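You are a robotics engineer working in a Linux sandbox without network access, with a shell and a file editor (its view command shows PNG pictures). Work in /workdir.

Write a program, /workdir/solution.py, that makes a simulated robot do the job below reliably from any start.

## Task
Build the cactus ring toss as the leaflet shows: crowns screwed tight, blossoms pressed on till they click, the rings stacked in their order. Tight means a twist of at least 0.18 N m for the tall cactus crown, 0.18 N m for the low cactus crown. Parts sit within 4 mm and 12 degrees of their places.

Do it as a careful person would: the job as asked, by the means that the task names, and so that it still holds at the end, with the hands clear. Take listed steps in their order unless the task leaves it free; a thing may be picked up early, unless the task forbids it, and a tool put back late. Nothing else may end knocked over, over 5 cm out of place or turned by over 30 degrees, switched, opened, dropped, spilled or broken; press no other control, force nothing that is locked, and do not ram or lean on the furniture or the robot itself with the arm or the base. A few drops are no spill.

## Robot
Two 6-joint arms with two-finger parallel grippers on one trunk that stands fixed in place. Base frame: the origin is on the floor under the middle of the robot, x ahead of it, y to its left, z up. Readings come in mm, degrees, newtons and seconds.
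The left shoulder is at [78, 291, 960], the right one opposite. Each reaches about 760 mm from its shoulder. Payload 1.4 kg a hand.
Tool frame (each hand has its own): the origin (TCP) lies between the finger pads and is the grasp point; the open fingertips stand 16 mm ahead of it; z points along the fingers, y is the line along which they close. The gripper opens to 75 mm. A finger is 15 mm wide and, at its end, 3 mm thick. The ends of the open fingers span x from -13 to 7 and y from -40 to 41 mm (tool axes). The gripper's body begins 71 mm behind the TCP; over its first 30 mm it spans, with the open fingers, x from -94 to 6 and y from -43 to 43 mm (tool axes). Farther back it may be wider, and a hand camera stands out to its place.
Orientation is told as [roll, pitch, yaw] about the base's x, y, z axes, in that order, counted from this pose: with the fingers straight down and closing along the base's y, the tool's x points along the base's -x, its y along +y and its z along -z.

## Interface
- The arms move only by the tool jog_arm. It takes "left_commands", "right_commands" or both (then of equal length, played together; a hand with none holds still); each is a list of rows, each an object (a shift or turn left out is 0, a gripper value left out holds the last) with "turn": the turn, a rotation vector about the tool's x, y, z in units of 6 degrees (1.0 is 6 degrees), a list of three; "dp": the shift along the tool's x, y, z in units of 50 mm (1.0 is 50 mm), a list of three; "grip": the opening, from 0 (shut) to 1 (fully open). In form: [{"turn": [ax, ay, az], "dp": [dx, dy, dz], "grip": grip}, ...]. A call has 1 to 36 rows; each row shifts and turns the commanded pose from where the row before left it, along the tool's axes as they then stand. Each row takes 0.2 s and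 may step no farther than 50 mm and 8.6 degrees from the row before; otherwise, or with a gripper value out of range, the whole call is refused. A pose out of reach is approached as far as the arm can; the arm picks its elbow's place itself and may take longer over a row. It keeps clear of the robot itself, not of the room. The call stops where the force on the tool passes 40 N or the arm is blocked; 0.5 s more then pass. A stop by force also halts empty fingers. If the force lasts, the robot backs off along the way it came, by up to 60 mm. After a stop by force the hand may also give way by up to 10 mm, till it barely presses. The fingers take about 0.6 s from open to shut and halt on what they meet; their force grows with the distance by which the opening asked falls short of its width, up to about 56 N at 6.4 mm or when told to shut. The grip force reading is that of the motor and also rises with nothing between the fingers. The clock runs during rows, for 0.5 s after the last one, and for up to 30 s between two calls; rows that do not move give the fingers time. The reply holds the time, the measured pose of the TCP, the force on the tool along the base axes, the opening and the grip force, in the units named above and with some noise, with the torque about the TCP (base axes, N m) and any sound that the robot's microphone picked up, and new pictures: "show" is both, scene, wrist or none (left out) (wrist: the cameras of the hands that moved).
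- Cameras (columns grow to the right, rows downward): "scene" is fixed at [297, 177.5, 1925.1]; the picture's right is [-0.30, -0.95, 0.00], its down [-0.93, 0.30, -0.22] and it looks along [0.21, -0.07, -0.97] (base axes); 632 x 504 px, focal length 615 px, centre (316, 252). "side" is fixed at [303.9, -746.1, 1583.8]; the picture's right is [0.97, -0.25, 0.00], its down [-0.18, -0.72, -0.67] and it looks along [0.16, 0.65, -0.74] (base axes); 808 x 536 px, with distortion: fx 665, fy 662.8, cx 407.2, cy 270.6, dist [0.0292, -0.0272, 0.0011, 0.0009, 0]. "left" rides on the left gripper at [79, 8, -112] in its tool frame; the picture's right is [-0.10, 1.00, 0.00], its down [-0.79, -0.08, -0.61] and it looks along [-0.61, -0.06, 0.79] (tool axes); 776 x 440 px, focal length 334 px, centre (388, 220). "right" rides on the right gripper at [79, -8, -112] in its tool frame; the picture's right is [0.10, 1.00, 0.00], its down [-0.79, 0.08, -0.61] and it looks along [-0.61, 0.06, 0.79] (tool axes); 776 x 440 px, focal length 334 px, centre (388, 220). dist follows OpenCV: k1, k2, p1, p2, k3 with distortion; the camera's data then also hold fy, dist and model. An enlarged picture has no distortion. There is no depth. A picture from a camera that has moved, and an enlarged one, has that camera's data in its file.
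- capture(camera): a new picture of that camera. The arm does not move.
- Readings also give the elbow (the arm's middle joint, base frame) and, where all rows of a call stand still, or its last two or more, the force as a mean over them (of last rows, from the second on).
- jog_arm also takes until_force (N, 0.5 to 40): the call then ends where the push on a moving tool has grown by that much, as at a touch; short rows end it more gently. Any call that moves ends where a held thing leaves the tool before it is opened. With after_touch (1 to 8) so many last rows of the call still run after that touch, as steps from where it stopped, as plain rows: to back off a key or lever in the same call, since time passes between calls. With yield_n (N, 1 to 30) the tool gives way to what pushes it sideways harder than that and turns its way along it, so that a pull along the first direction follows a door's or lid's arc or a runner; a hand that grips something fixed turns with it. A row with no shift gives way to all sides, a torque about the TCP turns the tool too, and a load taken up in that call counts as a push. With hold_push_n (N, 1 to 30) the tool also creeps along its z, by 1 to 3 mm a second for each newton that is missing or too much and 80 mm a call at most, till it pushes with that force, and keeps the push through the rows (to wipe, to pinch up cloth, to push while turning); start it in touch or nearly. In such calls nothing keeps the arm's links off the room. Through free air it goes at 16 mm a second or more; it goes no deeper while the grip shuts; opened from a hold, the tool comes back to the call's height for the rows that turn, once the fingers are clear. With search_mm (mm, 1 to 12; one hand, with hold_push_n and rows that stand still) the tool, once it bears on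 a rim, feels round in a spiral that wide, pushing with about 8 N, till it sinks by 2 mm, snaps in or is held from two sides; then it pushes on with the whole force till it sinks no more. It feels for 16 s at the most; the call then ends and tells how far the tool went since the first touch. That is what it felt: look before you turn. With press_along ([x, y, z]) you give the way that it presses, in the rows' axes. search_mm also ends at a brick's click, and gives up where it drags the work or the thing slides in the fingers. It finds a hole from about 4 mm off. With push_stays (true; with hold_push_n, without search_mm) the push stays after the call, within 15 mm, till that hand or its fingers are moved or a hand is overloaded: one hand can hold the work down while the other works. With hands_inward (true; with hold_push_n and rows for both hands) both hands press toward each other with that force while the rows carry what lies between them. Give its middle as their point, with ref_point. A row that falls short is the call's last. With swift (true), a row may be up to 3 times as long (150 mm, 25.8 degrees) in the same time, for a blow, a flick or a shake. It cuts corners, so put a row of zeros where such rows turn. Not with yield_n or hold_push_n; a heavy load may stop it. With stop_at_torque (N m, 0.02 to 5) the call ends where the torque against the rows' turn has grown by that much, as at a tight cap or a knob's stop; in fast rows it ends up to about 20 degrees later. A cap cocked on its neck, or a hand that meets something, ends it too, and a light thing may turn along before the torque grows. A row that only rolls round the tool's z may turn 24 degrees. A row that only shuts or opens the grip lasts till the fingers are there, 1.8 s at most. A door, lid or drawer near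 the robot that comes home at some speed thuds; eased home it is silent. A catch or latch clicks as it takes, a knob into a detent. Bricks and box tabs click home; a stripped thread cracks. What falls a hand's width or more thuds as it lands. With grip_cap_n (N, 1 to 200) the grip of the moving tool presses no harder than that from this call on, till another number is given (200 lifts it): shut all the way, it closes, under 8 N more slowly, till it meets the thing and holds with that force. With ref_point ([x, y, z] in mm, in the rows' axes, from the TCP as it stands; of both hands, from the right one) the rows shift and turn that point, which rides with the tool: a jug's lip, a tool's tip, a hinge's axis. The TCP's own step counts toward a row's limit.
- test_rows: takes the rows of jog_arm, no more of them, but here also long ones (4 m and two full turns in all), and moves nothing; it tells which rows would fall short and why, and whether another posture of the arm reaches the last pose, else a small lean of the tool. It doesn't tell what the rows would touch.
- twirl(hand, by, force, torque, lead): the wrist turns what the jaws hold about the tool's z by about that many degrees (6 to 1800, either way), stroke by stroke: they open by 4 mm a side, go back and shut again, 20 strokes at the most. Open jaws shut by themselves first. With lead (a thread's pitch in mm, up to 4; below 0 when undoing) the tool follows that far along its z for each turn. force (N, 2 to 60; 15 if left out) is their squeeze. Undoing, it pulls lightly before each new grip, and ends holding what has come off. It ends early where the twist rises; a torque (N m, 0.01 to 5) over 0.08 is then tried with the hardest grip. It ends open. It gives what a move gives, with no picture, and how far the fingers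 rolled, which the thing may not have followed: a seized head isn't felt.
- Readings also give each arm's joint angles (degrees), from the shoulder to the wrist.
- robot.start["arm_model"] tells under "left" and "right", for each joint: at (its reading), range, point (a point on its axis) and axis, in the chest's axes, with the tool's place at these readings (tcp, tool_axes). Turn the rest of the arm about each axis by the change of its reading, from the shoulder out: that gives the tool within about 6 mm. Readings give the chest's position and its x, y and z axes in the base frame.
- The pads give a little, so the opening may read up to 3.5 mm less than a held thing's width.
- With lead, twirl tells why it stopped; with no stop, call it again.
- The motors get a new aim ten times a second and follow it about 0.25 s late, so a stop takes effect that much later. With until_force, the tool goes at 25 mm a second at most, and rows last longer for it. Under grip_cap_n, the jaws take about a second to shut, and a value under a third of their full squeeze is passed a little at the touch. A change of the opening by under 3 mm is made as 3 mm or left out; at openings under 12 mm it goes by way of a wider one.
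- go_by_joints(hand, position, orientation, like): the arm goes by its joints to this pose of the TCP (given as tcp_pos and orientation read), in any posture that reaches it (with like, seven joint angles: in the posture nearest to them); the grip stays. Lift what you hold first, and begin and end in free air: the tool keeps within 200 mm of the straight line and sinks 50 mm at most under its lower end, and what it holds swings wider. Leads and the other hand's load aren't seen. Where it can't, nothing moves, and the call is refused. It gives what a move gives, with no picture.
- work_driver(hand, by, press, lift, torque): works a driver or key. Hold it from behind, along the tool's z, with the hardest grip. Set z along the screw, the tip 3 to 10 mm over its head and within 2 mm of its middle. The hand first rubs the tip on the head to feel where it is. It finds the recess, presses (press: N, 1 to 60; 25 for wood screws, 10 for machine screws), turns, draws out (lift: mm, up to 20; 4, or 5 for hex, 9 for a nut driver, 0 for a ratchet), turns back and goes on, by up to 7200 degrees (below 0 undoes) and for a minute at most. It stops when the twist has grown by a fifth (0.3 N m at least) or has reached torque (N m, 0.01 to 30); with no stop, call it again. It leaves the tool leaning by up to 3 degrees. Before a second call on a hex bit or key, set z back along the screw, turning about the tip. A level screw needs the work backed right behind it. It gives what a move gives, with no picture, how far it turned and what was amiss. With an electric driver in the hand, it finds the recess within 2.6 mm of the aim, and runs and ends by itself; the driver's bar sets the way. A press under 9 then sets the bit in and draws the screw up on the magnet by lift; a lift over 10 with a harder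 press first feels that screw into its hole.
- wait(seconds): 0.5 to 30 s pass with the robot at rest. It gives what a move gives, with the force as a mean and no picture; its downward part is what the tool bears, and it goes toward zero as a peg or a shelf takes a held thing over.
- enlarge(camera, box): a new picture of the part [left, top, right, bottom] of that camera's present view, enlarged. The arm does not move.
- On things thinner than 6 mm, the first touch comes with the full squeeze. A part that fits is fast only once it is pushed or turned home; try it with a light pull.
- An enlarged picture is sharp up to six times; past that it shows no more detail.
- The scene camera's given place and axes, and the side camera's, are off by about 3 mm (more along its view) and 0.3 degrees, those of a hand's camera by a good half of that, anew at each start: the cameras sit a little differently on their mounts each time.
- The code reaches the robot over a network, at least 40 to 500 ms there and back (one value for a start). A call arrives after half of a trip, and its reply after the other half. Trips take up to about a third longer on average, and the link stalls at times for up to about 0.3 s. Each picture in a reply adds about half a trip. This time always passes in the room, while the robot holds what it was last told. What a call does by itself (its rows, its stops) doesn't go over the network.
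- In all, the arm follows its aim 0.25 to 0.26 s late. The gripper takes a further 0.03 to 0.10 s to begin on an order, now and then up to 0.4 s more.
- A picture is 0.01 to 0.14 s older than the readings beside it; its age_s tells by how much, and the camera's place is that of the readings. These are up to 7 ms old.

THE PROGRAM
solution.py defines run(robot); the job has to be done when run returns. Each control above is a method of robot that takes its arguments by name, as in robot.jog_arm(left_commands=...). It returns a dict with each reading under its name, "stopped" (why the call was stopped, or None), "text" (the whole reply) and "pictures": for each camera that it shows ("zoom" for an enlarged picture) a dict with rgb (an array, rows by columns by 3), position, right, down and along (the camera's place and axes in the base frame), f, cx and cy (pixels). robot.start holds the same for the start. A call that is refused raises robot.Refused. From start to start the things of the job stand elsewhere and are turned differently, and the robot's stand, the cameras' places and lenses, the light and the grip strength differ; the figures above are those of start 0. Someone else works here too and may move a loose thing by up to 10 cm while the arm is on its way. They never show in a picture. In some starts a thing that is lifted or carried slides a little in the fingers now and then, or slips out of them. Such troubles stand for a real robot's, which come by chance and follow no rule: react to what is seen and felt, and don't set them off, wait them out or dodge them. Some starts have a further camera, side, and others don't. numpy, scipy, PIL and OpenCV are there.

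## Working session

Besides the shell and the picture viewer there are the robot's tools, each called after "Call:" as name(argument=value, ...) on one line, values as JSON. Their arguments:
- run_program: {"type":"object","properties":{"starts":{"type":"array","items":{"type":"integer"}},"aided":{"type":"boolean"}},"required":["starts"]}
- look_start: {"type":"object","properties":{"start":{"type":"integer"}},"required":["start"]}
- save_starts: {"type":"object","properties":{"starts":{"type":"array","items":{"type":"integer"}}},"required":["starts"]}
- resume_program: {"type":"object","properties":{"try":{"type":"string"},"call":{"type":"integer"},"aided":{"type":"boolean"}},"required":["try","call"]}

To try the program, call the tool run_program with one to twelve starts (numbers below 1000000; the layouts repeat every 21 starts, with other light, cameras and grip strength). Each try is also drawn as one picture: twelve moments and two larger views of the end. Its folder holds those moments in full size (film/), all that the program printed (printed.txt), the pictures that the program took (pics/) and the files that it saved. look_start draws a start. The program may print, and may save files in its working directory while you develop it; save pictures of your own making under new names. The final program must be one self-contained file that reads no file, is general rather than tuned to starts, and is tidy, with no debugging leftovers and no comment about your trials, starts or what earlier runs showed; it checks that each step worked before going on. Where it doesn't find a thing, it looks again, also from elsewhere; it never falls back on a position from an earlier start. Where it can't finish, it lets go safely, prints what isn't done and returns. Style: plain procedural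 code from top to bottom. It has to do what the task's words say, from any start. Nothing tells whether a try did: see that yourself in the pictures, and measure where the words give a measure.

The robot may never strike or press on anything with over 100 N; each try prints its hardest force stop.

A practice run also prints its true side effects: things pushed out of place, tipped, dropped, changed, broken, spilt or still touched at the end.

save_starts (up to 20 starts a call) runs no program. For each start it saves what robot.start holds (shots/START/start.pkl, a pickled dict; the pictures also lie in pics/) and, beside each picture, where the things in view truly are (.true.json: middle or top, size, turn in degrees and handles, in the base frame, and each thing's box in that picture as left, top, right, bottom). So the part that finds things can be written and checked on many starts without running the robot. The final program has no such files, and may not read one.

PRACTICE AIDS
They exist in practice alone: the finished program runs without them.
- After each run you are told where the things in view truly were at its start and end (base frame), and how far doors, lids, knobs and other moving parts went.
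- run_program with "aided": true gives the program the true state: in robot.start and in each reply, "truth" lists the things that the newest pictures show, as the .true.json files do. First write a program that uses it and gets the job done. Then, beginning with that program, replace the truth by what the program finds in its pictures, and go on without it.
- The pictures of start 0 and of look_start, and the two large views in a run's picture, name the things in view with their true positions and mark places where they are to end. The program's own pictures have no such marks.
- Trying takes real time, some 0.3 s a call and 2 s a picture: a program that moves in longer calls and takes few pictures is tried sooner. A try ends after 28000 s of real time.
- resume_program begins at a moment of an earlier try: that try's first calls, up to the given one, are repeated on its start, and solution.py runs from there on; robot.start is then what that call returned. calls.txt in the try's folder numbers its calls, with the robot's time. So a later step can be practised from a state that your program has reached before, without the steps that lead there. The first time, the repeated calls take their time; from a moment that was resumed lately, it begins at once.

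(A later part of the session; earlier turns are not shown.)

View /workdir/tmp/004_start9.png

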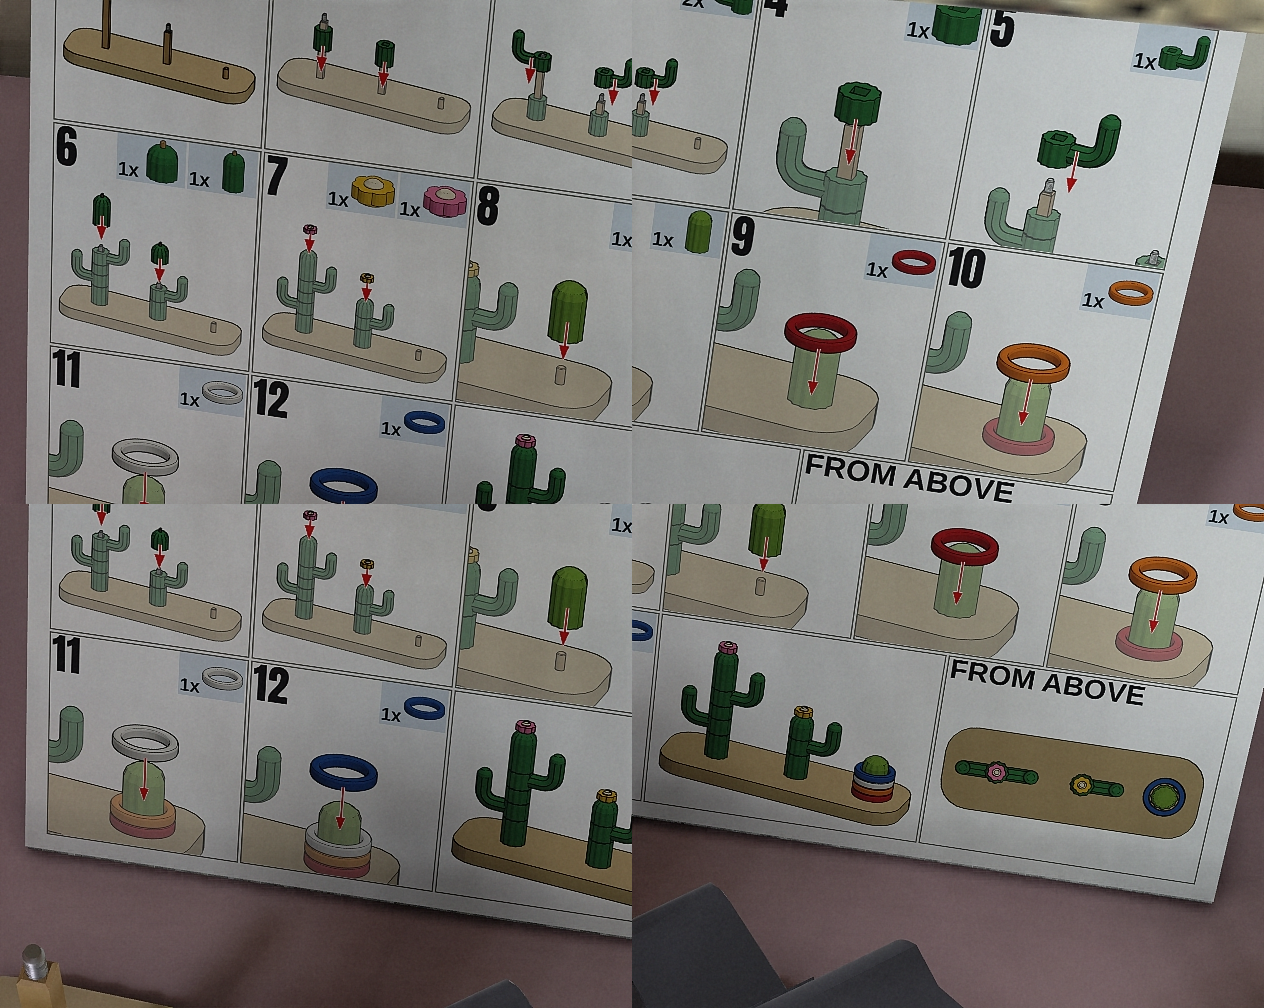

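View /workdir/tmp/004_start16.png

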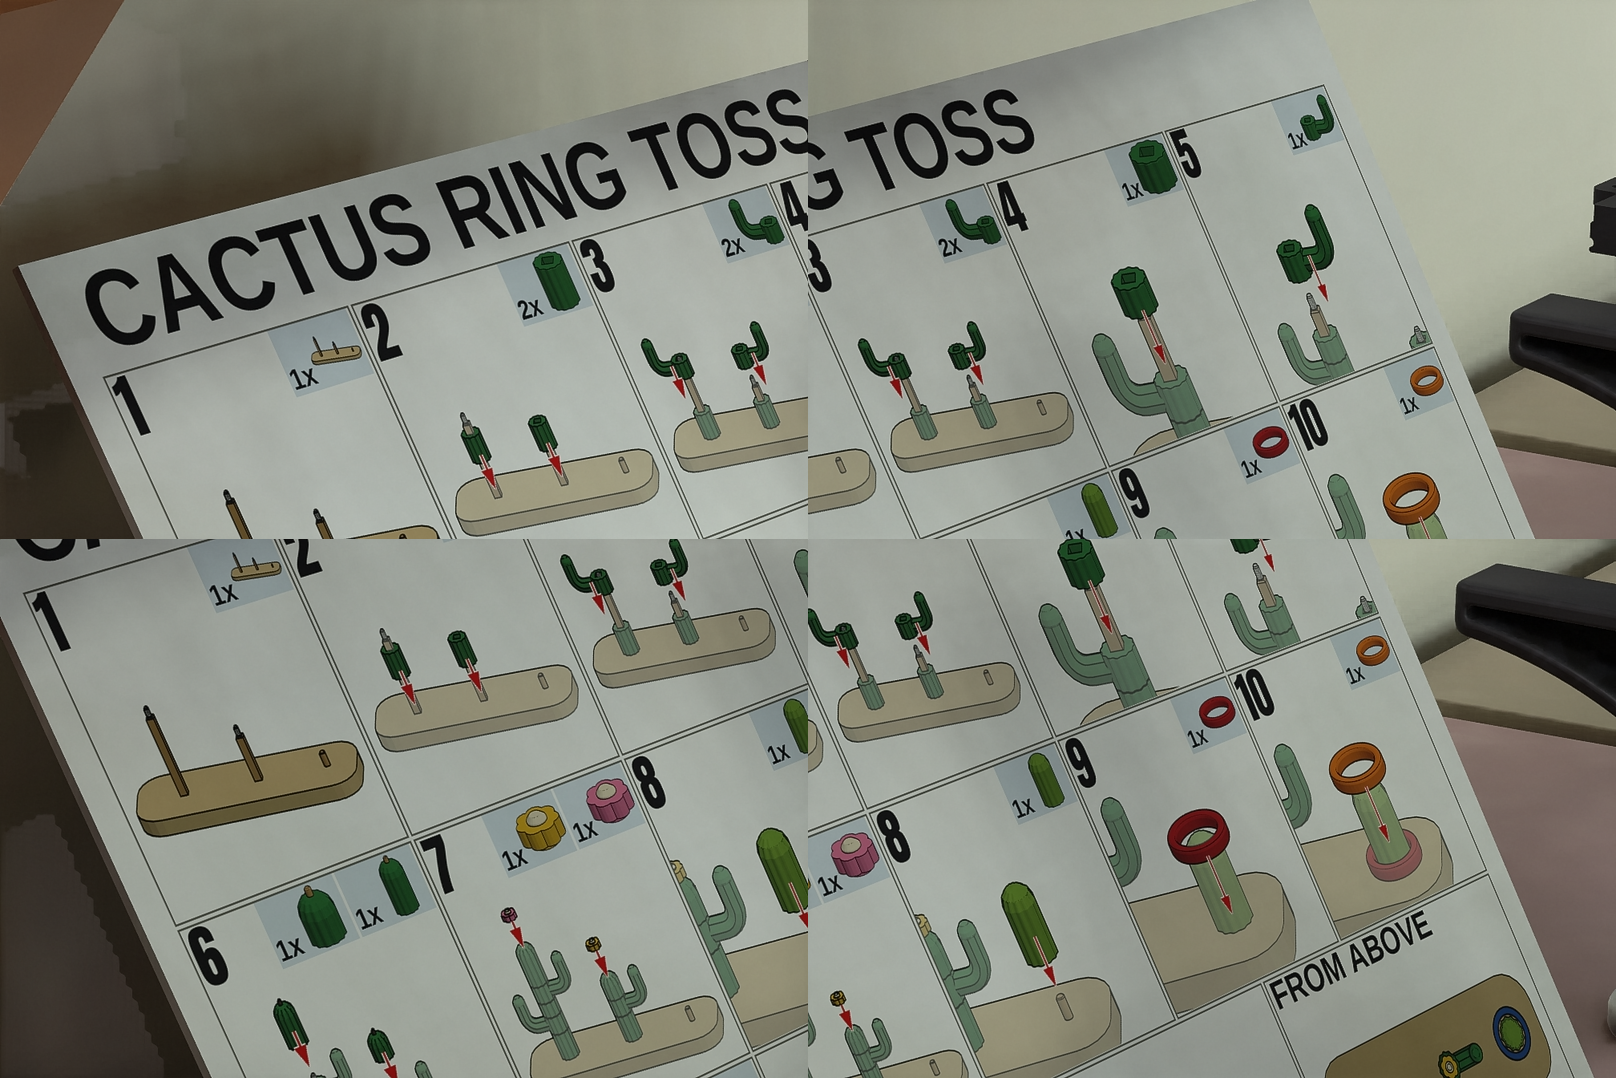

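```bash
cd /workdir
cat > tmp/reach.py <<'E'
import pickle, numpy as np, json, glob
for s in range(20):
    seen={}
    for f in glob.glob(f'shots/{s}/pics/*.true.json'):
        for t in json.load(open(f))['things']:
            seen[(t['name'],tuple(t['centre']))]=t
    T=list(seen.values())
    d=lambda p:(np.hypot(p[0]-60,p[1]-300),np.hypot(p[0]-60,p[1]+300))
    b=[t for t in T if t['name']=='game board'][0]
    print(s,'board',b['centre'],b['yaw'],'d %d %d'%d(b['centre']), '| arms',[(int(min(d(t['centre']))),t['tilt'],int(t['centre'][2])) for t in T if t['name']=='cactus arm'])
    print('     far others',[(t['name'][:9],int(min(d(t['centre'])))) for t in T if t['name'] not in('cactus arm','game board') and min(d(t['centre']))>560], 'near',[(t['name'][:9],int(min(d(t['centre'])))) for t in T if min(d(t['centre']))<260], 'odd',[(t['name'],t['tilt'],t['foot_top_z']) for t in T if t['name']!='cactus arm' and (t['foot_top_z'][0]!=720 or t['tilt']!=(90 if 'crown' in t['name'] else 0))])
E
python3 tmp/reach.py
```

```text
0 board [676.0, 37.0, 795.0] 90.0 d 669 702 | arms [(756, 90, 734), (433, 90, 734), (735, 90, 734)]
     far others [('toss ring', 596), ('toss ring', 658), ('low cactu', 577)] near [] odd []
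1 board [555.0, 30.0, 795.0] -90.0 d 563 594 | arms [(642, 90, 734), (575, 12, 750), (480, 90, 746)]
     far others [('toss ring', 639)] near [] odd []
2 board [609.0, -27.0, 795.0] -89.0 d 639 613 | arms [(639, 90, 734), (564, 26, 760), (486, 90, 734)]
     far others [('toss ring', 589)] near [] odd []
3 board [613.0, 40.0, 795.0] -96.0 d 611 649 | arms [(605, 90, 746), (261, 90, 734), (664, 90, 746)]
     far others [('toss ring', 602)] near [] odd []
4 board [685.0, 97.0, 795.0] -90.0 d 657 740 | arms [(501, 90, 746), (727, 90, 734), (486, 90, 734)]
     far others [('toss ring', 687), ('cactus bl', 592)] near [] odd []
5 board [605.0, -70.0, 795.0] -90.0 d 658 591 | arms [(726, 90, 734), (481, 32, 760), (458, 90, 734)]
     far others [('long trun', 632), ('toss ring', 560), ('toss ring', 561)] near [] odd []
6 board [582.0, 58.0, 795.0] -90.0 d 575 632 | arms [(303, 90, 734), (300, 12, 750), (730, 90, 734)]
     far others [('toss ring', 645)] near [] odd []
7 board [521.0, 98.0, 795.0] -92.0 d 503 609 | arms [(337, 13, 758), (219, 90, 734), (580, 90, 734)]
     far others [('toss ring', 621)] near [('cactus ar', 219), ('low cactu', 255)] odd []
8 board [678.0, -100.0, 795.0] -91.0 d 736 649 | arms [(477, 90, 734), (648, 90, 746), (381, 12, 750)]
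     far others [('long trun', 608), ('toss ring', 617), ('toss ring', 709)] near [] odd []
9 board [607.0, 31.0, 795.0] -97.0 d 609 639 | arms [(687, 90, 734), (332, 90, 734), (337, 90, 734)]
     far others [('toss ring', 587)] near [] odd []
10 board [533.0, 18.0, 795.0] -90.0 d 550 569 | arms [(562, 90, 734), (415, 2, 763), (400, 90, 734)]
     far others [] near [('short tru', 238), ('long trun', 187)] odd []
11 board [532.0, 68.0, 795.0] -91.0 d 525 598 | arms [(278, 90, 734), (732, 90, 734), (206, 90, 734)]
     far others [] near [('short tru', 257), ('cactus ar', 206), ('barrel ca', 231), ('toss ring', 232), ('cactus bl', 244)] odd []
12 board [513.0, 50.0, 795.0] -86.0 d 517 572 | arms [(462, 90, 734), (509, 2, 763), (666, 90, 734)]
     far others [] near [('long trun', 217), ('toss ring', 259), ('tall cact', 225)] odd []
13 board [566.0, 11.0, 795.0] -86.0 d 582 593 | arms [(259, 90, 734), (507, 90, 746), (665, 90, 734)]
     far others [] near [('cactus ar', 259), ('cactus bl', 256)] odd []
14 board [489.0, -131.0, 795.0] -87.0 d 608 461 | arms [(223, 90, 734), (372, 98, 739), (238, 90, 734)]
     far others [('barrel ca', 650)] near [('cactus ar', 223), ('cactus ar', 238)] odd []
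15 board [555.0, 30.0, 795.0] -90.0 d 563 594 | arms [(199, 90, 734), (349, 31, 748), (363, 51, 745)]
     far others [('long trun', 684)] near [('cactus ar', 199)] odd []
16 board [467.0, 143.0, 795.0] -89.0 d 436 601 | arms [(218, 90, 734), (272, 90, 734), (658, 90, 734)]
     far others [] near [('cactus ar', 218), ('barrel ca', 239), ('low cactu', 150)] odd []
17 board [579.0, -85.0, 795.0] -91.0 d 646 561 | arms [(409, 90, 734), (571, 90, 734), (685, 90, 734)]
     far others [('toss ring', 660), ('toss ring', 566)] near [('tall cact', 227)] odd []
18 board [564.0, 32.0, 795.0] -90.0 d 570 603 | arms [(623, 90, 734), (461, 12, 750), (480, 90, 734)]
     far others [('toss ring', 625)] near [('cactus bl', 257)] odd []
19 board [615.0, -86.0, 795.0] -93.0 d 676 594 | arms [(486, 90, 734), (286, 90, 734), (543, 39, 754)]
     far others [('long trun', 714), ('toss ring', 598), ('toss ring', 727)] near [] odd []
```

```bash
cd /workdir; cat > solution.py <<'E'
import numpy as np, cv2, os
def proj(p,X):
    d=np.array(X)-p['position']; z=d@p['along']
    return p['cx']+p['f']*(d@p['right'])/z, p['cy']+p['f']*(d@p['down'])/z, z
def run(robot):
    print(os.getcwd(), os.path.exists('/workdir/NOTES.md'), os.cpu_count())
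    ims=[]
    for t in robot.start['truth']:
        if t['name']=='cactus arm' and (t['tilt']!=90 or t['centre'][2]!=734):
            for cam in ('scene','side'):
                p=robot.start['pictures'][cam]
                u,v,z=proj(p,t['centre']); h=max(70*p['f']/z,45)
                try:
                    r=robot.enlarge(camera=cam,box=[int(u-h*1.25),int(v-h),int(u+h*1.25),int(v+h)])
                    im=cv2.resize(r['pictures']['zoom']['rgb'][:,:,::-1],(400,300),interpolation=cv2.INTER_AREA)
                except robot.Refused as e:
                    print(e); im=np.zeros((300,400,3),np.uint8)
                cv2.putText(im,'%s %s'%(t['tilt'],t['centre'][2]),(5,25),0,.7,(0,255,255),2)
                ims.append(im)
    cv2.imwrite('odd.png',np.hstack(ims))
E
```

```text
(no output)
```

Call:
run_program(starts=[2,5,8,14,15,19], aided=true)

```text
start 2: the program ran to its end; ended at 1 s after 2 calls; force stops 0; side effects: none; picture: runs/005_start2/film.png
truly, at the start (base frame, mm): game board middle [609.0, -27.0, 795.0], turned -89.0 degrees; long trunk piece middle [445.0, 108.0, 740.0], turned -91.0 degrees; cactus arm middle [699.0, 270.0, 734.0], turned -100.0 degrees; short trunk piece middle [458.0, -192.0, 731.0], turned -168.0 degrees; cactus arm middle [624.0, 325.0, 760.0], turned 115.0 degrees; long trunk piece middle [434.0, -449.0, 740.0], turned -33.0 degrees; cactus arm middle [448.0, -7.0, 734.0], turned -14.0 degrees; barrel cactus middle [382.0, 209.0, 752.0], turned 34.0 degrees; toss ring middle [383.0, -221.0, 725.0], turned 113.0 degrees; toss ring middle [468.0, -321.0, 725.0], turned -92.0 degrees; toss ring middle [648.0, -259.0, 725.0], turned -77.0 degrees; toss ring middle [541.0, -457.0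, 725.0], turned -135.0 degrees; tall cactus crown middle [441.0, -82.0, 737.0], turned -32.0 degrees; cactus blossom middle [382.0, 74.0, 727.0], turned -44.0 degrees; low cactus crown middle [371.0, -306.0, 737.0], turned -125.0 degrees; cactus blossom middle [378.0, 277.0, 727.0], turned 107.0 degrees
truly, at the end (base frame, mm): game board middle [609.0, -27.0, 795.0], turned -89.0 degrees; long trunk piece middle [445.0, 108.0, 740.0], turned -91.0 degrees; cactus arm middle [699.0, 270.0, 734.0], turned -100.0 degrees; short trunk piece middle [458.0, -192.0, 731.0], turned -168.0 degrees; cactus arm middle [624.0, 325.0, 760.0], turned 115.0 degrees; long trunk piece middle [434.0, -449.0, 740.0], turned -33.0 degrees; cactus arm middle [448.0, -7.0, 734.0], turned -14.0 degrees; barrel cactus middle [382.0, 209.0, 752.0], turned 34.0 degrees; toss ring middle [383.0, -221.0, 725.0], turned 113.0 degrees; toss ring middle [468.0, -321.0, 725.0], turned -92.0 degrees; toss ring middle [648.0, -259.0, 725.0], turned -77.0 degrees; toss ring middle [541.0, -457.0, 725.0], turned -135.0 degrees; tall cactus crown middle [441.0, -82.0, 737.0], turned -32.0 degrees; cactus blossom middle [382.0, 74.0, 727.0], turned -44.0 degrees; low cactus crown middle [371.0, -306.0, 737.0], turned -125.0 degrees; cactus blossom middle [378.0, 277.0, 727.0], turned 107.0 degrees
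/workdir/runs/005_start2 True 2

start 5: the program ran to its end; ended at 1 s after 2 calls; force stops 0; side effects: none; picture: runs/005_start5/film.png
truly, at the start (base frame, mm): game board middle [605.0, -70.0, 795.0], turned -90.0 degrees; long trunk piece middle [455.0, 34.0, 740.0], turned -171.0 degrees; cactus arm middle [765.0, 126.0, 734.0], turned -113.0 degrees; short trunk piece middle [441.0, -21.0, 731.0], turned -174.0 degrees; cactus arm middle [536.0, 230.0, 760.0], turned 4.0 degrees; long trunk piece middle [659.0, -504.0, 740.0], turned 82.0 degrees; cactus arm middle [517.0, 335.0, 734.0], turned 164.0 degrees; barrel cactus middle [428.0, 181.0, 752.0], turned 86.0 degrees; toss ring middle [607.0, -423.0, 725.0], turned -45.0 degrees; toss ring middle [463.0, -344.0, 725.0], turned -11.0 degrees; toss ring middle [621.0, -296.0, 725.0], turned -81.0 degrees; toss ring middle [357.0, -317.0, 725.0], turned 173.0 degrees; tall cactus crown middle [460.0, -107.0, 737.0], turned 149.0 degrees; cactus blossom middle [359.0, -107.0, 727.0], turned 65.0 degrees; low cactus crown middle [458.0, -481.0, 737.0], turned 169.0 degrees; cactus blossom middle [456.0, -203.0, 727.0], turned 85.0 degrees
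truly, at the end (base frame, mm): game board middle [605.0, -70.0, 795.0], turned -90.0 degrees; long trunk piece middle [455.0, 34.0, 740.0], turned -171.0 degrees; cactus arm middle [765.0, 126.0, 734.0], turned -113.0 degrees; short trunk piece middle [441.0, -21.0, 731.0], turned -174.0 degrees; cactus arm middle [536.0, 230.0, 760.0], turned 4.0 degrees; long trunk piece middle [659.0, -504.0, 740.0], turned 82.0 degrees; cactus arm middle [517.0, 335.0, 734.0], turned 164.0 degrees; barrel cactus middle [428.0, 181.0, 752.0], turned 86.0 degrees; toss ring middle [607.0, -423.0, 725.0], turned -45.0 degrees; toss ring middle [463.0, -344.0, 725.0], turned -11.0 degrees; toss ring middle [621.0, -296.0, 725.0], turned -81.0 degrees; toss ring middle [357.0, -317.0, 725.0], turned 173.0 degrees; tall cactus crown middle [460.0, -107.0, 737.0], turned 149.0 degrees; cactus blossom middle [359.0, -107.0, 727.0], turned 65.0 degrees; low cactus crown middle [458.0, -481.0, 737.0], turned 169.0 degrees; cactus blossom middle [456.0, -203.0, 727.0], turned 85.0 degrees
/workdir/runs/005_start5 True 2

start 8: the program ran to its end; ended at 1 s after 4 calls; force stops 0; side effects: none; picture: runs/005_start8/film.png
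truly, at the start (base frame, mm): game board middle [678.0, -100.0, 795.0], turned -91.0 degrees; long trunk piece middle [668.0, 293.0, 740.0], turned 65.0 degrees; cactus arm middle [447.0, 21.0, 734.0], turned -80.0 degrees; short trunk piece middle [407.0, -124.0, 731.0], turned 178.0 degrees; cactus arm middle [690.0, 148.0, 746.0], turned -85.0 degrees; long trunk piece middle [403.0, -14.0, 740.0], turned 172.0 degrees; cactus arm middle [436.0, 233.0, 750.0], turned 141.0 degrees; barrel cactus middle [471.0, 112.0, 752.0], turned -156.0 degrees; toss ring middle [512.0, -458.0, 725.0], turned 2.0 degrees; toss ring middle [550.0, -263.0, 725.0], turned 93.0 degrees; toss ring middle [668.0, -405.0, 725.0], turned 103.0 degrees; toss ring middle [737.0, -512.0, 725.0], turned 51.0 degrees; tall cactus crown middle [536.0, -169.0, 737.0], turned 14.0 degrees; cactus blossom middle [470.0, -174.0, 727.0], turned 170.0 degrees; low cactus crown middle [403.0, 89.0, 737.0], turned 153.0 degrees; cactus blossom middle [509.0, -96.0, 727.0], turned -49.0 degrees
truly, at the end (base frame, mm): game board middle [678.0, -100.0, 795.0], turned -91.0 degrees; long trunk piece middle [668.0, 293.0, 740.0], turned 65.0 degrees; cactus arm middle [447.0, 21.0, 734.0], turned -80.0 degrees; short trunk piece middle [407.0, -124.0, 731.0], turned 178.0 degrees; cactus arm middle [690.0, 148.0, 746.0], turned -85.0 degrees; long trunk piece middle [403.0, -14.0, 740.0], turned 172.0 degrees; cactus arm middle [436.0, 233.0, 750.0], turned 141.0 degrees; barrel cactus middle [471.0, 112.0, 752.0], turned -156.0 degrees; toss ring middle [512.0, -458.0, 725.0], turned 2.0 degrees; toss ring middle [550.0, -263.0, 725.0], turned 93.0 degrees; toss ring middle [668.0, -405.0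, 725.0], turned 103.0 degrees; toss ring middle [737.0, -512.0, 725.0], turned 51.0 degrees; tall cactus crown middle [536.0, -169.0, 737.0], turned 14.0 degrees; cactus blossom middle [470.0, -174.0, 727.0], turned 170.0 degrees; low cactus crown middle [403.0, 89.0, 737.0], turned 153.0 degrees; cactus blossom middle [509.0, -96.0, 727.0], turned -49.0 degrees
/workdir/runs/005_start8 True 2

start 14: the program ran to its end; ended at 0 s after 2 calls; force stops 0; side effects: none; picture: runs/005_start14/film.png
truly, at the start (base frame, mm): game board middle [489.0, -131.0, 795.0], turned -87.0 degrees; long trunk piece middle [302.0, -41.0, 740.0], turned 67.0 degrees; cactus arm middle [210.0, 134.0, 734.0], turned 70.0 degrees; short trunk piece middle [271.0, -123.0, 731.0], turned 108.0 degrees; cactus arm middle [384.0, 116.0, 739.0], turned 77.0 degrees; long trunk piece middle [354.0, -144.0, 740.0], turned 10.0 degrees; cactus arm middle [286.0, 224.0, 734.0], turned -83.0 degrees; barrel cactus middle [681.0, 108.0, 752.0], turned -159.0 degrees; toss ring middle [415.0, -498.0, 725.0], turned 41.0 degrees; toss ring middle [338.0, -269.0, 725.0], turned -84.0 degrees; toss ring middle [502.0, -397.0, 725.0], turned -14.0 degrees; toss ring middle [335.0, -401.0, 725.0], turned -142.0 degrees; tall cactus crown middle [253.0, 40.0, 737.0], turned -9.0 degrees; cactus blossom middle [579.0, -405.0, 727.0], turned 6.0 degrees; low cactus crown middle [364.0, 30.0, 737.0], turned -140.0 degrees; cactus blossom middle [412.0, -386.0, 727.0], turned -175.0 degrees
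truly, at the end (base frame, mm): game board middle [489.0, -131.0, 795.0], turned -87.0 degrees; long trunk piece middle [302.0, -41.0, 740.0], turned 67.0 degrees; cactus arm middle [210.0, 134.0, 734.0], turned 70.0 degrees; short trunk piece middle [271.0, -123.0, 731.0], turned 108.0 degrees; cactus arm middle [384.0, 116.0, 739.0], turned 77.0 degrees; long trunk piece middle [354.0, -144.0, 740.0], turned 10.0 degrees; cactus arm middle [286.0, 224.0, 734.0], turned -83.0 degrees; barrel cactus middle [681.0, 108.0, 752.0], turned -159.0 degrees; toss ring middle [415.0, -498.0, 725.0], turned 41.0 degrees; toss ring middle [338.0, -269.0, 725.0], turned -84.0 degrees; toss ring middle [502.0, -397.0, 725.0], turned -14.0 degrees; toss ring middle [335.0, -401.0, 725.0], turned -142.0 degrees; tall cactus crown middle [253.0, 40.0, 737.0], turned -9.0 degrees; cactus blossom middle [579.0, -405.0, 727.0], turned 6.0 degrees; low cactus crown middle [364.0, 30.0, 737.0], turned -140.0 degrees; cactus blossom middle [412.0, -386.0, 727.0], turned -175.0 degrees
/workdir/runs/005_start14 True 2

start 15: the program ran to its end; ended at 1 s after 4 calls; force stops 0; side effects: none; picture: runs/005_start15/film.png
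truly, at the start (base frame, mm): game board middle [555.0, 30.0, 795.0], turned -90.0 degrees; long trunk piece middle [386.0, 46.0, 740.0], turned -73.0 degrees; cactus arm middle [259.0, 307.0, 734.0], turned -59.0 degrees; short trunk piece middle [326.0, 134.0, 731.0], turned 24.0 degrees; cactus arm middle [407.0, 258.0, 748.0], turned 178.0 degrees; long trunk piece middle [744.0, -301.0, 740.0], turned -153.0 degrees; cactus arm middle [409.0, 199.0, 745.0], turned 19.0 degrees; barrel cactus middle [363.0, 322.0, 752.0], turned -7.0 degrees; toss ring middle [569.0, -217.0, 725.0], turned -93.0 degrees; toss ring middle [349.0, -44.0, 725.0], turned -86.0 degrees; toss ring middle [432.0, -381.0, 725.0], turned 54.0 degrees; toss ring middle [580.0, -378.0, 725.0], turned -28.0 degrees; tall cactus crown middle [431.0, -80.0, 737.0], turned 36.0 degrees; cactus blossom middle [362.0, -150.0, 727.0], turned 28.0 degrees; low cactus crown middle [446.0, -230.0, 737.0], turned -90.0 degrees; cactus blossom middle [352.0, -238.0, 727.0], turned -32.0 degrees
truly, at the end (base frame, mm): game board middle [555.0, 30.0, 795.0], turned -90.0 degrees; long trunk piece middle [386.0, 46.0, 740.0], turned -73.0 degrees; cactus arm middle [259.0, 307.0, 734.0], turned -59.0 degrees; short trunk piece middle [326.0, 134.0, 731.0], turned 24.0 degrees; cactus arm middle [407.0, 258.0, 748.0], turned 178.0 degrees; long trunk piece middle [744.0, -301.0, 740.0], turned -153.0 degrees; cactus arm middle [409.0, 199.0, 745.0], turned 19.0 degrees; barrel cactus middle [363.0, 322.0, 752.0], turned -7.0 degrees; toss ring middle [569.0, -217.0, 725.0], turned -93.0 degrees; toss ring middle [349.0, -44.0, 725.0], turned -86.0 degrees; toss ring middle [432.0, -381.0,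 725.0], turned 54.0 degrees; toss ring middle [580.0, -378.0, 725.0], turned -28.0 degrees; tall cactus crown middle [431.0, -80.0, 737.0], turned 36.0 degrees; cactus blossom middle [362.0, -150.0, 727.0], turned 28.0 degrees; low cactus crown middle [446.0, -230.0, 737.0], turned -90.0 degrees; cactus blossom middle [352.0, -238.0, 727.0], turned -32.0 degrees
/workdir/runs/005_start15 True 2

start 19: the program ran to its end; ended at 1 s after 2 calls; force stops 0; side effects: none; picture: runs/005_start19/film.png
truly, at the start (base frame, mm): game board middle [615.0, -86.0, 795.0], turned -93.0 degrees; long trunk piece middle [762.0, 167.0, 740.0], turned 111.0 degrees; cactus arm middle [473.0, 42.0, 734.0], turned 147.0 degrees; short trunk piece middle [390.0, -56.0, 731.0], turned 42.0 degrees; cactus arm middle [345.0, 324.0, 734.0], turned -125.0 degrees; long trunk piece middle [354.0, -161.0, 740.0], turned -80.0 degrees; cactus arm middle [581.0, 145.0, 754.0], turned -69.0 degrees; barrel cactus middle [455.0, -19.0, 752.0], turned 73.0 degrees; toss ring middle [525.0, -363.0, 725.0], turned -148.0 degrees; toss ring middle [648.0, -414.0, 725.0], turned -5.0 degrees; toss ring middle [382.0, -381.0, 725.0], turned -93.0 degrees; toss ring middle [782.0, -390.0, 725.0], turned 176.0 degrees; tall cactus crown middle [384.0, 81.0, 737.0], turned 76.0 degrees; cactus blossom middle [384.0, -241.0, 727.0], turned 72.0 degrees; low cactus crown middle [487.0, -91.0, 737.0], turned 168.0 degrees; cactus blossom middle [469.0, -192.0, 727.0], turned -5.0 degrees
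truly, at the end (base frame, mm): game board middle [615.0, -86.0, 795.0], turned -93.0 degrees; long trunk piece middle [762.0, 167.0, 740.0], turned 111.0 degrees; cactus arm middle [473.0, 42.0, 734.0], turned 147.0 degrees; short trunk piece middle [390.0, -56.0, 731.0], turned 42.0 degrees; cactus arm middle [345.0, 324.0, 734.0], turned -125.0 degrees; long trunk piece middle [354.0, -161.0, 740.0], turned -80.0 degrees; cactus arm middle [581.0, 145.0, 754.0], turned -69.0 degrees; barrel cactus middle [455.0, -19.0, 752.0], turned 73.0 degrees; toss ring middle [525.0, -363.0, 725.0], turned -148.0 degrees; toss ring middle [648.0, -414.0, 725.0], turned -5.0 degrees; toss ring middle [382.0, -381.0, 725.0], turned -93.0 degrees; toss ring middle [782.0, -390.0, 725.0], turned 176.0 degrees; tall cactus crown middle [384.0, 81.0, 737.0], turned 76.0 degrees; cactus blossom middle [384.0, -241.0, 727.0], turned 72.0 degrees; low cactus crown middle [487.0, -91.0, 737.0], turned 168.0 degrees; cactus blossom middle [469.0, -192.0, 727.0], turned -5.0 degrees
/workdir/runs/005_start19 True 2
```

```bash
cd /workdir; python3 -c "
import cv2, numpy as np
L=lambda s:cv2.imread(f'runs/005_start{s}/odd.png')
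cv2.imwrite('tmp/odd.png',np.vstack([np.hstack([L(2),L(5)]),L(8),np.hstack([L(14),L(19)]),L(15)]))
"
```

```text
(no output)
```

View /workdir/tmp/odd.png

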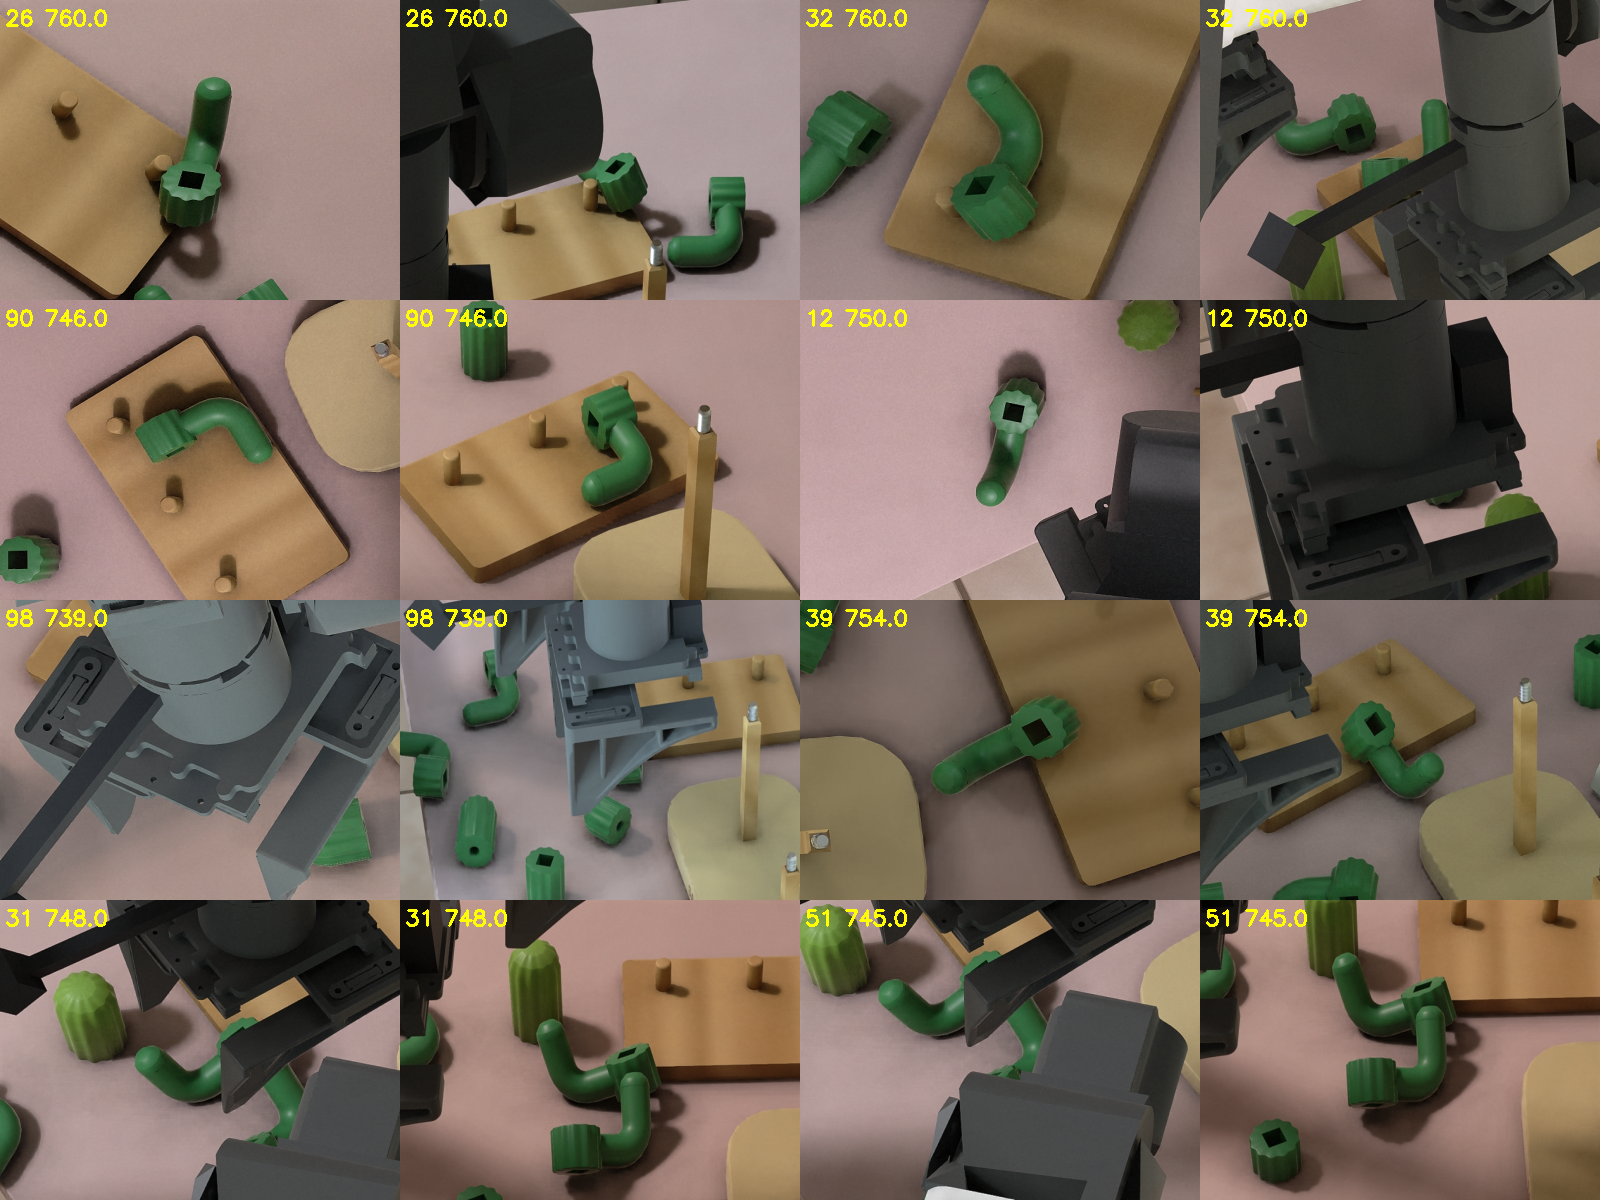

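```bash
cd /workdir; mkdir -p src exp; cat > src/devlib.py <<'E'
import numpy as np, cv2, pickle, time
from scipy.spatial.transform import Rotation as Rot
np.set_printoptions(precision=1, suppress=True, linewidth=200)
R0=np.diag([-1.,1,-1])
def pose(r,h):
    T=np.eye(4); T[:3,:3]=Rot.from_euler('xyz',r[h+'_orientation'],degrees=True).as_matrix()@R0; T[:3,3]=r[h+'_tcp_pos']; return T
def mk(p,yaw=0,tilt=0,roll=0):
    T=np.eye(4); T[:3,:3]=Rot.from_euler('ZYZ',[yaw,-tilt,roll],degrees=True).as_matrix()@R0; T[:3,3]=p; return T
def rows(A,B,v=30,w=7,grip=None,n=None):
    rv=Rot.from_matrix(A[:3,:3].T@B[:3,:3]).as_rotvec(degrees=True); d=B[:3,3]-A[:3,3]
    n=n or max(1,int(np.ceil(max(np.linalg.norm(d)/v,np.linalg.norm(rv)/w))))
    out=[]; R=A[:3,:3]
    for i in range(n):
        row={'dp':list(map(float,R.T@d/n/50)),'turn':list(map(float,rv/n/6))}
        if grip is not None: row['grip']=grip
        out.append(row); R=R@Rot.from_rotvec(rv/n,degrees=True).as_matrix()
    return out
def err(T,B):
    return T[:3,3]-B[:3,3], Rot.from_matrix(T[:3,:3]@B[:3,:3].T).as_rotvec(degrees=True)
E
cat > exp/e1.py <<'E'
def run(robot):
    r=robot.start; h='left'
    def jog(rw,**k):
        t=time.time(); r=robot.jog_arm(**{h+'_commands':rw},**k); return r
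    def rep(tag,r,B):
        e=err(pose(r,h),B); print(tag,'t',r['t'],'err',e[0],e[1],'F',r[h+'_ft_force'],r[h+'_ft_torque'],r[h+'_joint angles'],r['stopped'])
    B=mk([430,200,900])
    r=jog(rows(pose(r,h),B)); rep('move',r,B); print(r['text'])
    for i in range(2):
        r=jog([{}]); rep('zero',r,B)
    r=robot.wait(seconds=1); rep('wait',r,B)
    for i in range(4):
        r=jog(rows(pose(r,h),B)); rep('corr',r,B)
    for ax in range(3):
        for s in (1,1,1,1,-1,-1,-1,-1):
            d=[0,0,0]; d[ax]=s*1/50
            r=jog([{'dp':d}]); rep('step%d %d'%(ax,s),r,B)
    B=mk([560,100,900],-20,45)
    r=jog(rows(pose(r,h),B)); rep('move',r,B)
    for i in range(3):
        r=jog(rows(pose(r,h),B)); rep('corr',r,B)
    print(robot.test_rows(left_commands=[{'dp':[0,0,6]}])['text'])
    r=robot.go_by_joints(hand=h,position=[400,300,950],orientation=[0,-20,40]); print(r['text'])
E
cat src/devlib.py exp/e1.py > solution.py
```

```text
(no output)
```

Call:
run_program(starts=[1])

```text
start 1: the program ran to its end; ended at 36 s after 38 calls; force stops 0; side effects: none; picture: runs/006_start1/film.png
truly, at the start (base frame, mm): game board middle [555.0, 30.0, 795.0], turned -90.0 degrees; long trunk piece middle [438.0, 193.0, 740.0], turned 58.0 degrees; cactus arm middle [702.0, 291.0, 734.0], turned -30.0 degrees; short trunk piece middle [330.0, -116.0, 731.0], turned 122.0 degrees; cactus arm middle [628.0, 395.0, 750.0], turned -67.0 degrees; long trunk piece middle [382.0, -17.0, 740.0], turned -86.0 degrees; cactus arm middle [540.0, 294.0, 746.0], turned -82.0 degrees; barrel cactus middle [294.0, 133.0, 752.0], turned -156.0 degrees; toss ring middle [425.0, -145.0, 725.0], turned -36.0 degrees; toss ring middle [443.0,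 -285.0, 725.0], turned 12.0 degrees; toss ring middle [592.0, -229.0, 725.0], turned 6.0 degrees; toss ring middle [696.0, -366.0, 725.0], turned 1.0 degrees; tall cactus crown middle [322.0, 249.0, 737.0], turned -63.0 degrees; cactus blossom middle [331.0, 15.0, 727.0], turned 121.0 degrees; low cactus crown middle [397.0, 56.0, 737.0], turned -15.0 degrees; cactus blossom middle [297.0, -33.0, 727.0], turned -16.0 degrees
truly, at the end (base frame, mm): game board middle [555.0, 30.0, 795.0], turned -90.0 degrees; long trunk piece middle [438.0, 193.0, 740.0], turned 58.0 degrees; cactus arm middle [702.0, 291.0, 734.0], turned -30.0 degrees; short trunk piece middle [330.0, -116.0, 731.0], turned 122.0 degrees; cactus arm middle [628.0, 395.0, 750.0], turned -67.0 degrees; long trunk piece middle [382.0, -17.0, 740.0], turned -86.0 degrees; cactus arm middle [540.0, 294.0, 746.0], turned -82.0 degrees; barrel cactus middle [294.0, 133.0, 752.0], turned -156.0 degrees; toss ring middle [425.0, -145.0, 725.0], turned -36.0 degrees; toss ring middle [443.0, -285.0, 725.0], turned 12.0 degrees; toss ring middle [592.0, -229.0, 725.0], turned 6.0 degrees; toss ring middle [696.0, -366.0, 725.0], turned 1.0 degrees; tall cactus crown middle [322.0, 249.0, 737.0], turned -63.0 degrees; cactus blossom middle [331.0, 15.0, 727.0], turned 121.0 degrees; low cactus crown middle [397.0, 56.0, 737.0], turned -15.0 degrees; cactus blossom middle [297.0, -33.0, 727.0], turned -16.0 degrees
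4] None
step2 1 t 23.5 err [-0.8  0.8 -4. ] [-0.1  0.6 -0.1] F [-1.2, -0.1, 0.1] [0.03, 0.03, -0.05] [13.4, 36.6, 0.0, 75.4, 68.5, 89.8, 13.3] None
step2 1 t 24.3 err [-0.7  0.8 -4.2] [-0.1  0.5 -0.1] F [-3.6, -0.1, 0.2] [0.02, 0.03, -0.02] [13.4, 36.6, 0.0, 75.4, 68.5, 89.8, 13.3] None
step2 1 t 25.2 err [-0.6  0.8 -4.2] [-0.1  0.5 -0.1] F [-0.4, 0.6, 1.1] [0.0, 0.01, -0.02] [13.4, 36.6, 0.0, 75.4, 68.4, 89.8, 13.3] None
step2 1 t 26.0 err [-0.1  0.7 -4.4] [-0.1  0.4 -0.1] F [1.5, -1.1, -0.2] [0.05, 0.01, 0.01] [13.4, 36.6, 0.0, 75.4, 68.3, 89.8, 13.4] None
step2 -1 t 26.9 err [-0.3  0.5 -4.4] [-0.1  0.4 -0.1] F [-2.2, 0.1, -0.2] [-0.01, 0.0, -0.03] [13.5, 36.6, 0.0, 75.4, 68.3, 89.8, 13.4] None
step2 -1 t 27.8 err [-0.3  0.7 -4.3] [-0.1  0.4 -0.1] F [-2.8, 0.3, -0.1] [0.0, 0.02, 0.0] [13.4, 36.6, 0.0, 75.4, 68.4, 89.8, 13.3] None
step2 -1 t 28.6 err [-0.3  0.7 -4.1] [-0.1  0.4 -0.1] F [-1.7, -0.3, -1.3] [0.03, -0.03, 0.0] [13.4, 36.6, 0.0, 75.4, 68.4, 89.8, 13.3] None
step2 -1 t 29.5 err [ 0.2  0.5 -4. ] [-0.1  0.4 -0.1] F [-3.4, 1.1, -1.2] [-0.02, -0.04, 0.01] [13.4, 36.6, 0.0, 75.3, 68.4, 89.8, 13.3] None
move t 31.8 err [1.9 1.2 4.7] [-0.6 -0.2  0.6] F [3.8, -0.8, 2.0] [-0.01, 0.13, 0.01] [21.9, 32.1, 0.0, 89.9, 12.6, 91.4, 2.1] None
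corr t 32.6 err [-0.1  0.4  0.7] [-0.2 -0.   0.1] F [-1.5, 1.2, 0.5] [-0.02, 0.03, 0.05] [22.1, 32.1, 0.0, 90.6, 12.1, 91.4, 1.6] None
corr t 33.5 err [-0.7 -0.8  0.7] [ 0.  -0.1 -0.2] F [-0.7, 0.1, 0.8] [-0.04, 0.02, 0.0] [22.3, 32.1, 0.0, 90.6, 12.1, 91.4, 1.4] None
corr t 34.3 err [-0.7 -0.6  0.6] [-0.  -0.1 -0.3] F [-1.8, 0.4, -0.9] [-0.03, 0.0, -0.05] [22.2, 32.2, 0.0, 90.6, 12.2, 91.4, 1.4] None
left hand would fall short: row 1 (row 1: the arm is stretched; short by 107.0 mm and 0.0 degrees; no clear posture reaches the last pose from here)
t: 35.6
left_tcp_pos: [405.2, 299.8, 953.8]
left_orientation: [-0.7, -20.7, 40.1]
left_ft_force: [3.1, 1.4, 1.2]
left_ft_torque: [-0.05, -0.07, -0.05]
left_opening: 75.0
left_gripper_force: 0.0
left_joint angles: [1.7, 8.5, 0.0, 101.0, 54.4, 103.1, 39.8]
left_elbow: [119.0, 298.0, 1221.1]
right_tcp_pos: [306.6, -129.5, 985.4]
right_orientation: [0.6, 0.0, 0.3]
right_ft_force: [-0.7, -0.7, -1.2]
right_ft_torque: [-0.04, -0.03, 0.01]
right_opening: 75.0
right_gripper_force: 0.1
right_joint angles: [30.2, 13.9, 0.0, 87.7, 78.1, 89.5, 29.9]
right_elbow: [131.9, -258.2, 1216.1]
chest position: [-0.1, -0.0, 960.0]
chest axes: [[1.0, 0.0001, 0.0], [-0.0001, 1.0, 0.0], [0.0, 0.0, 1.0]]
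```

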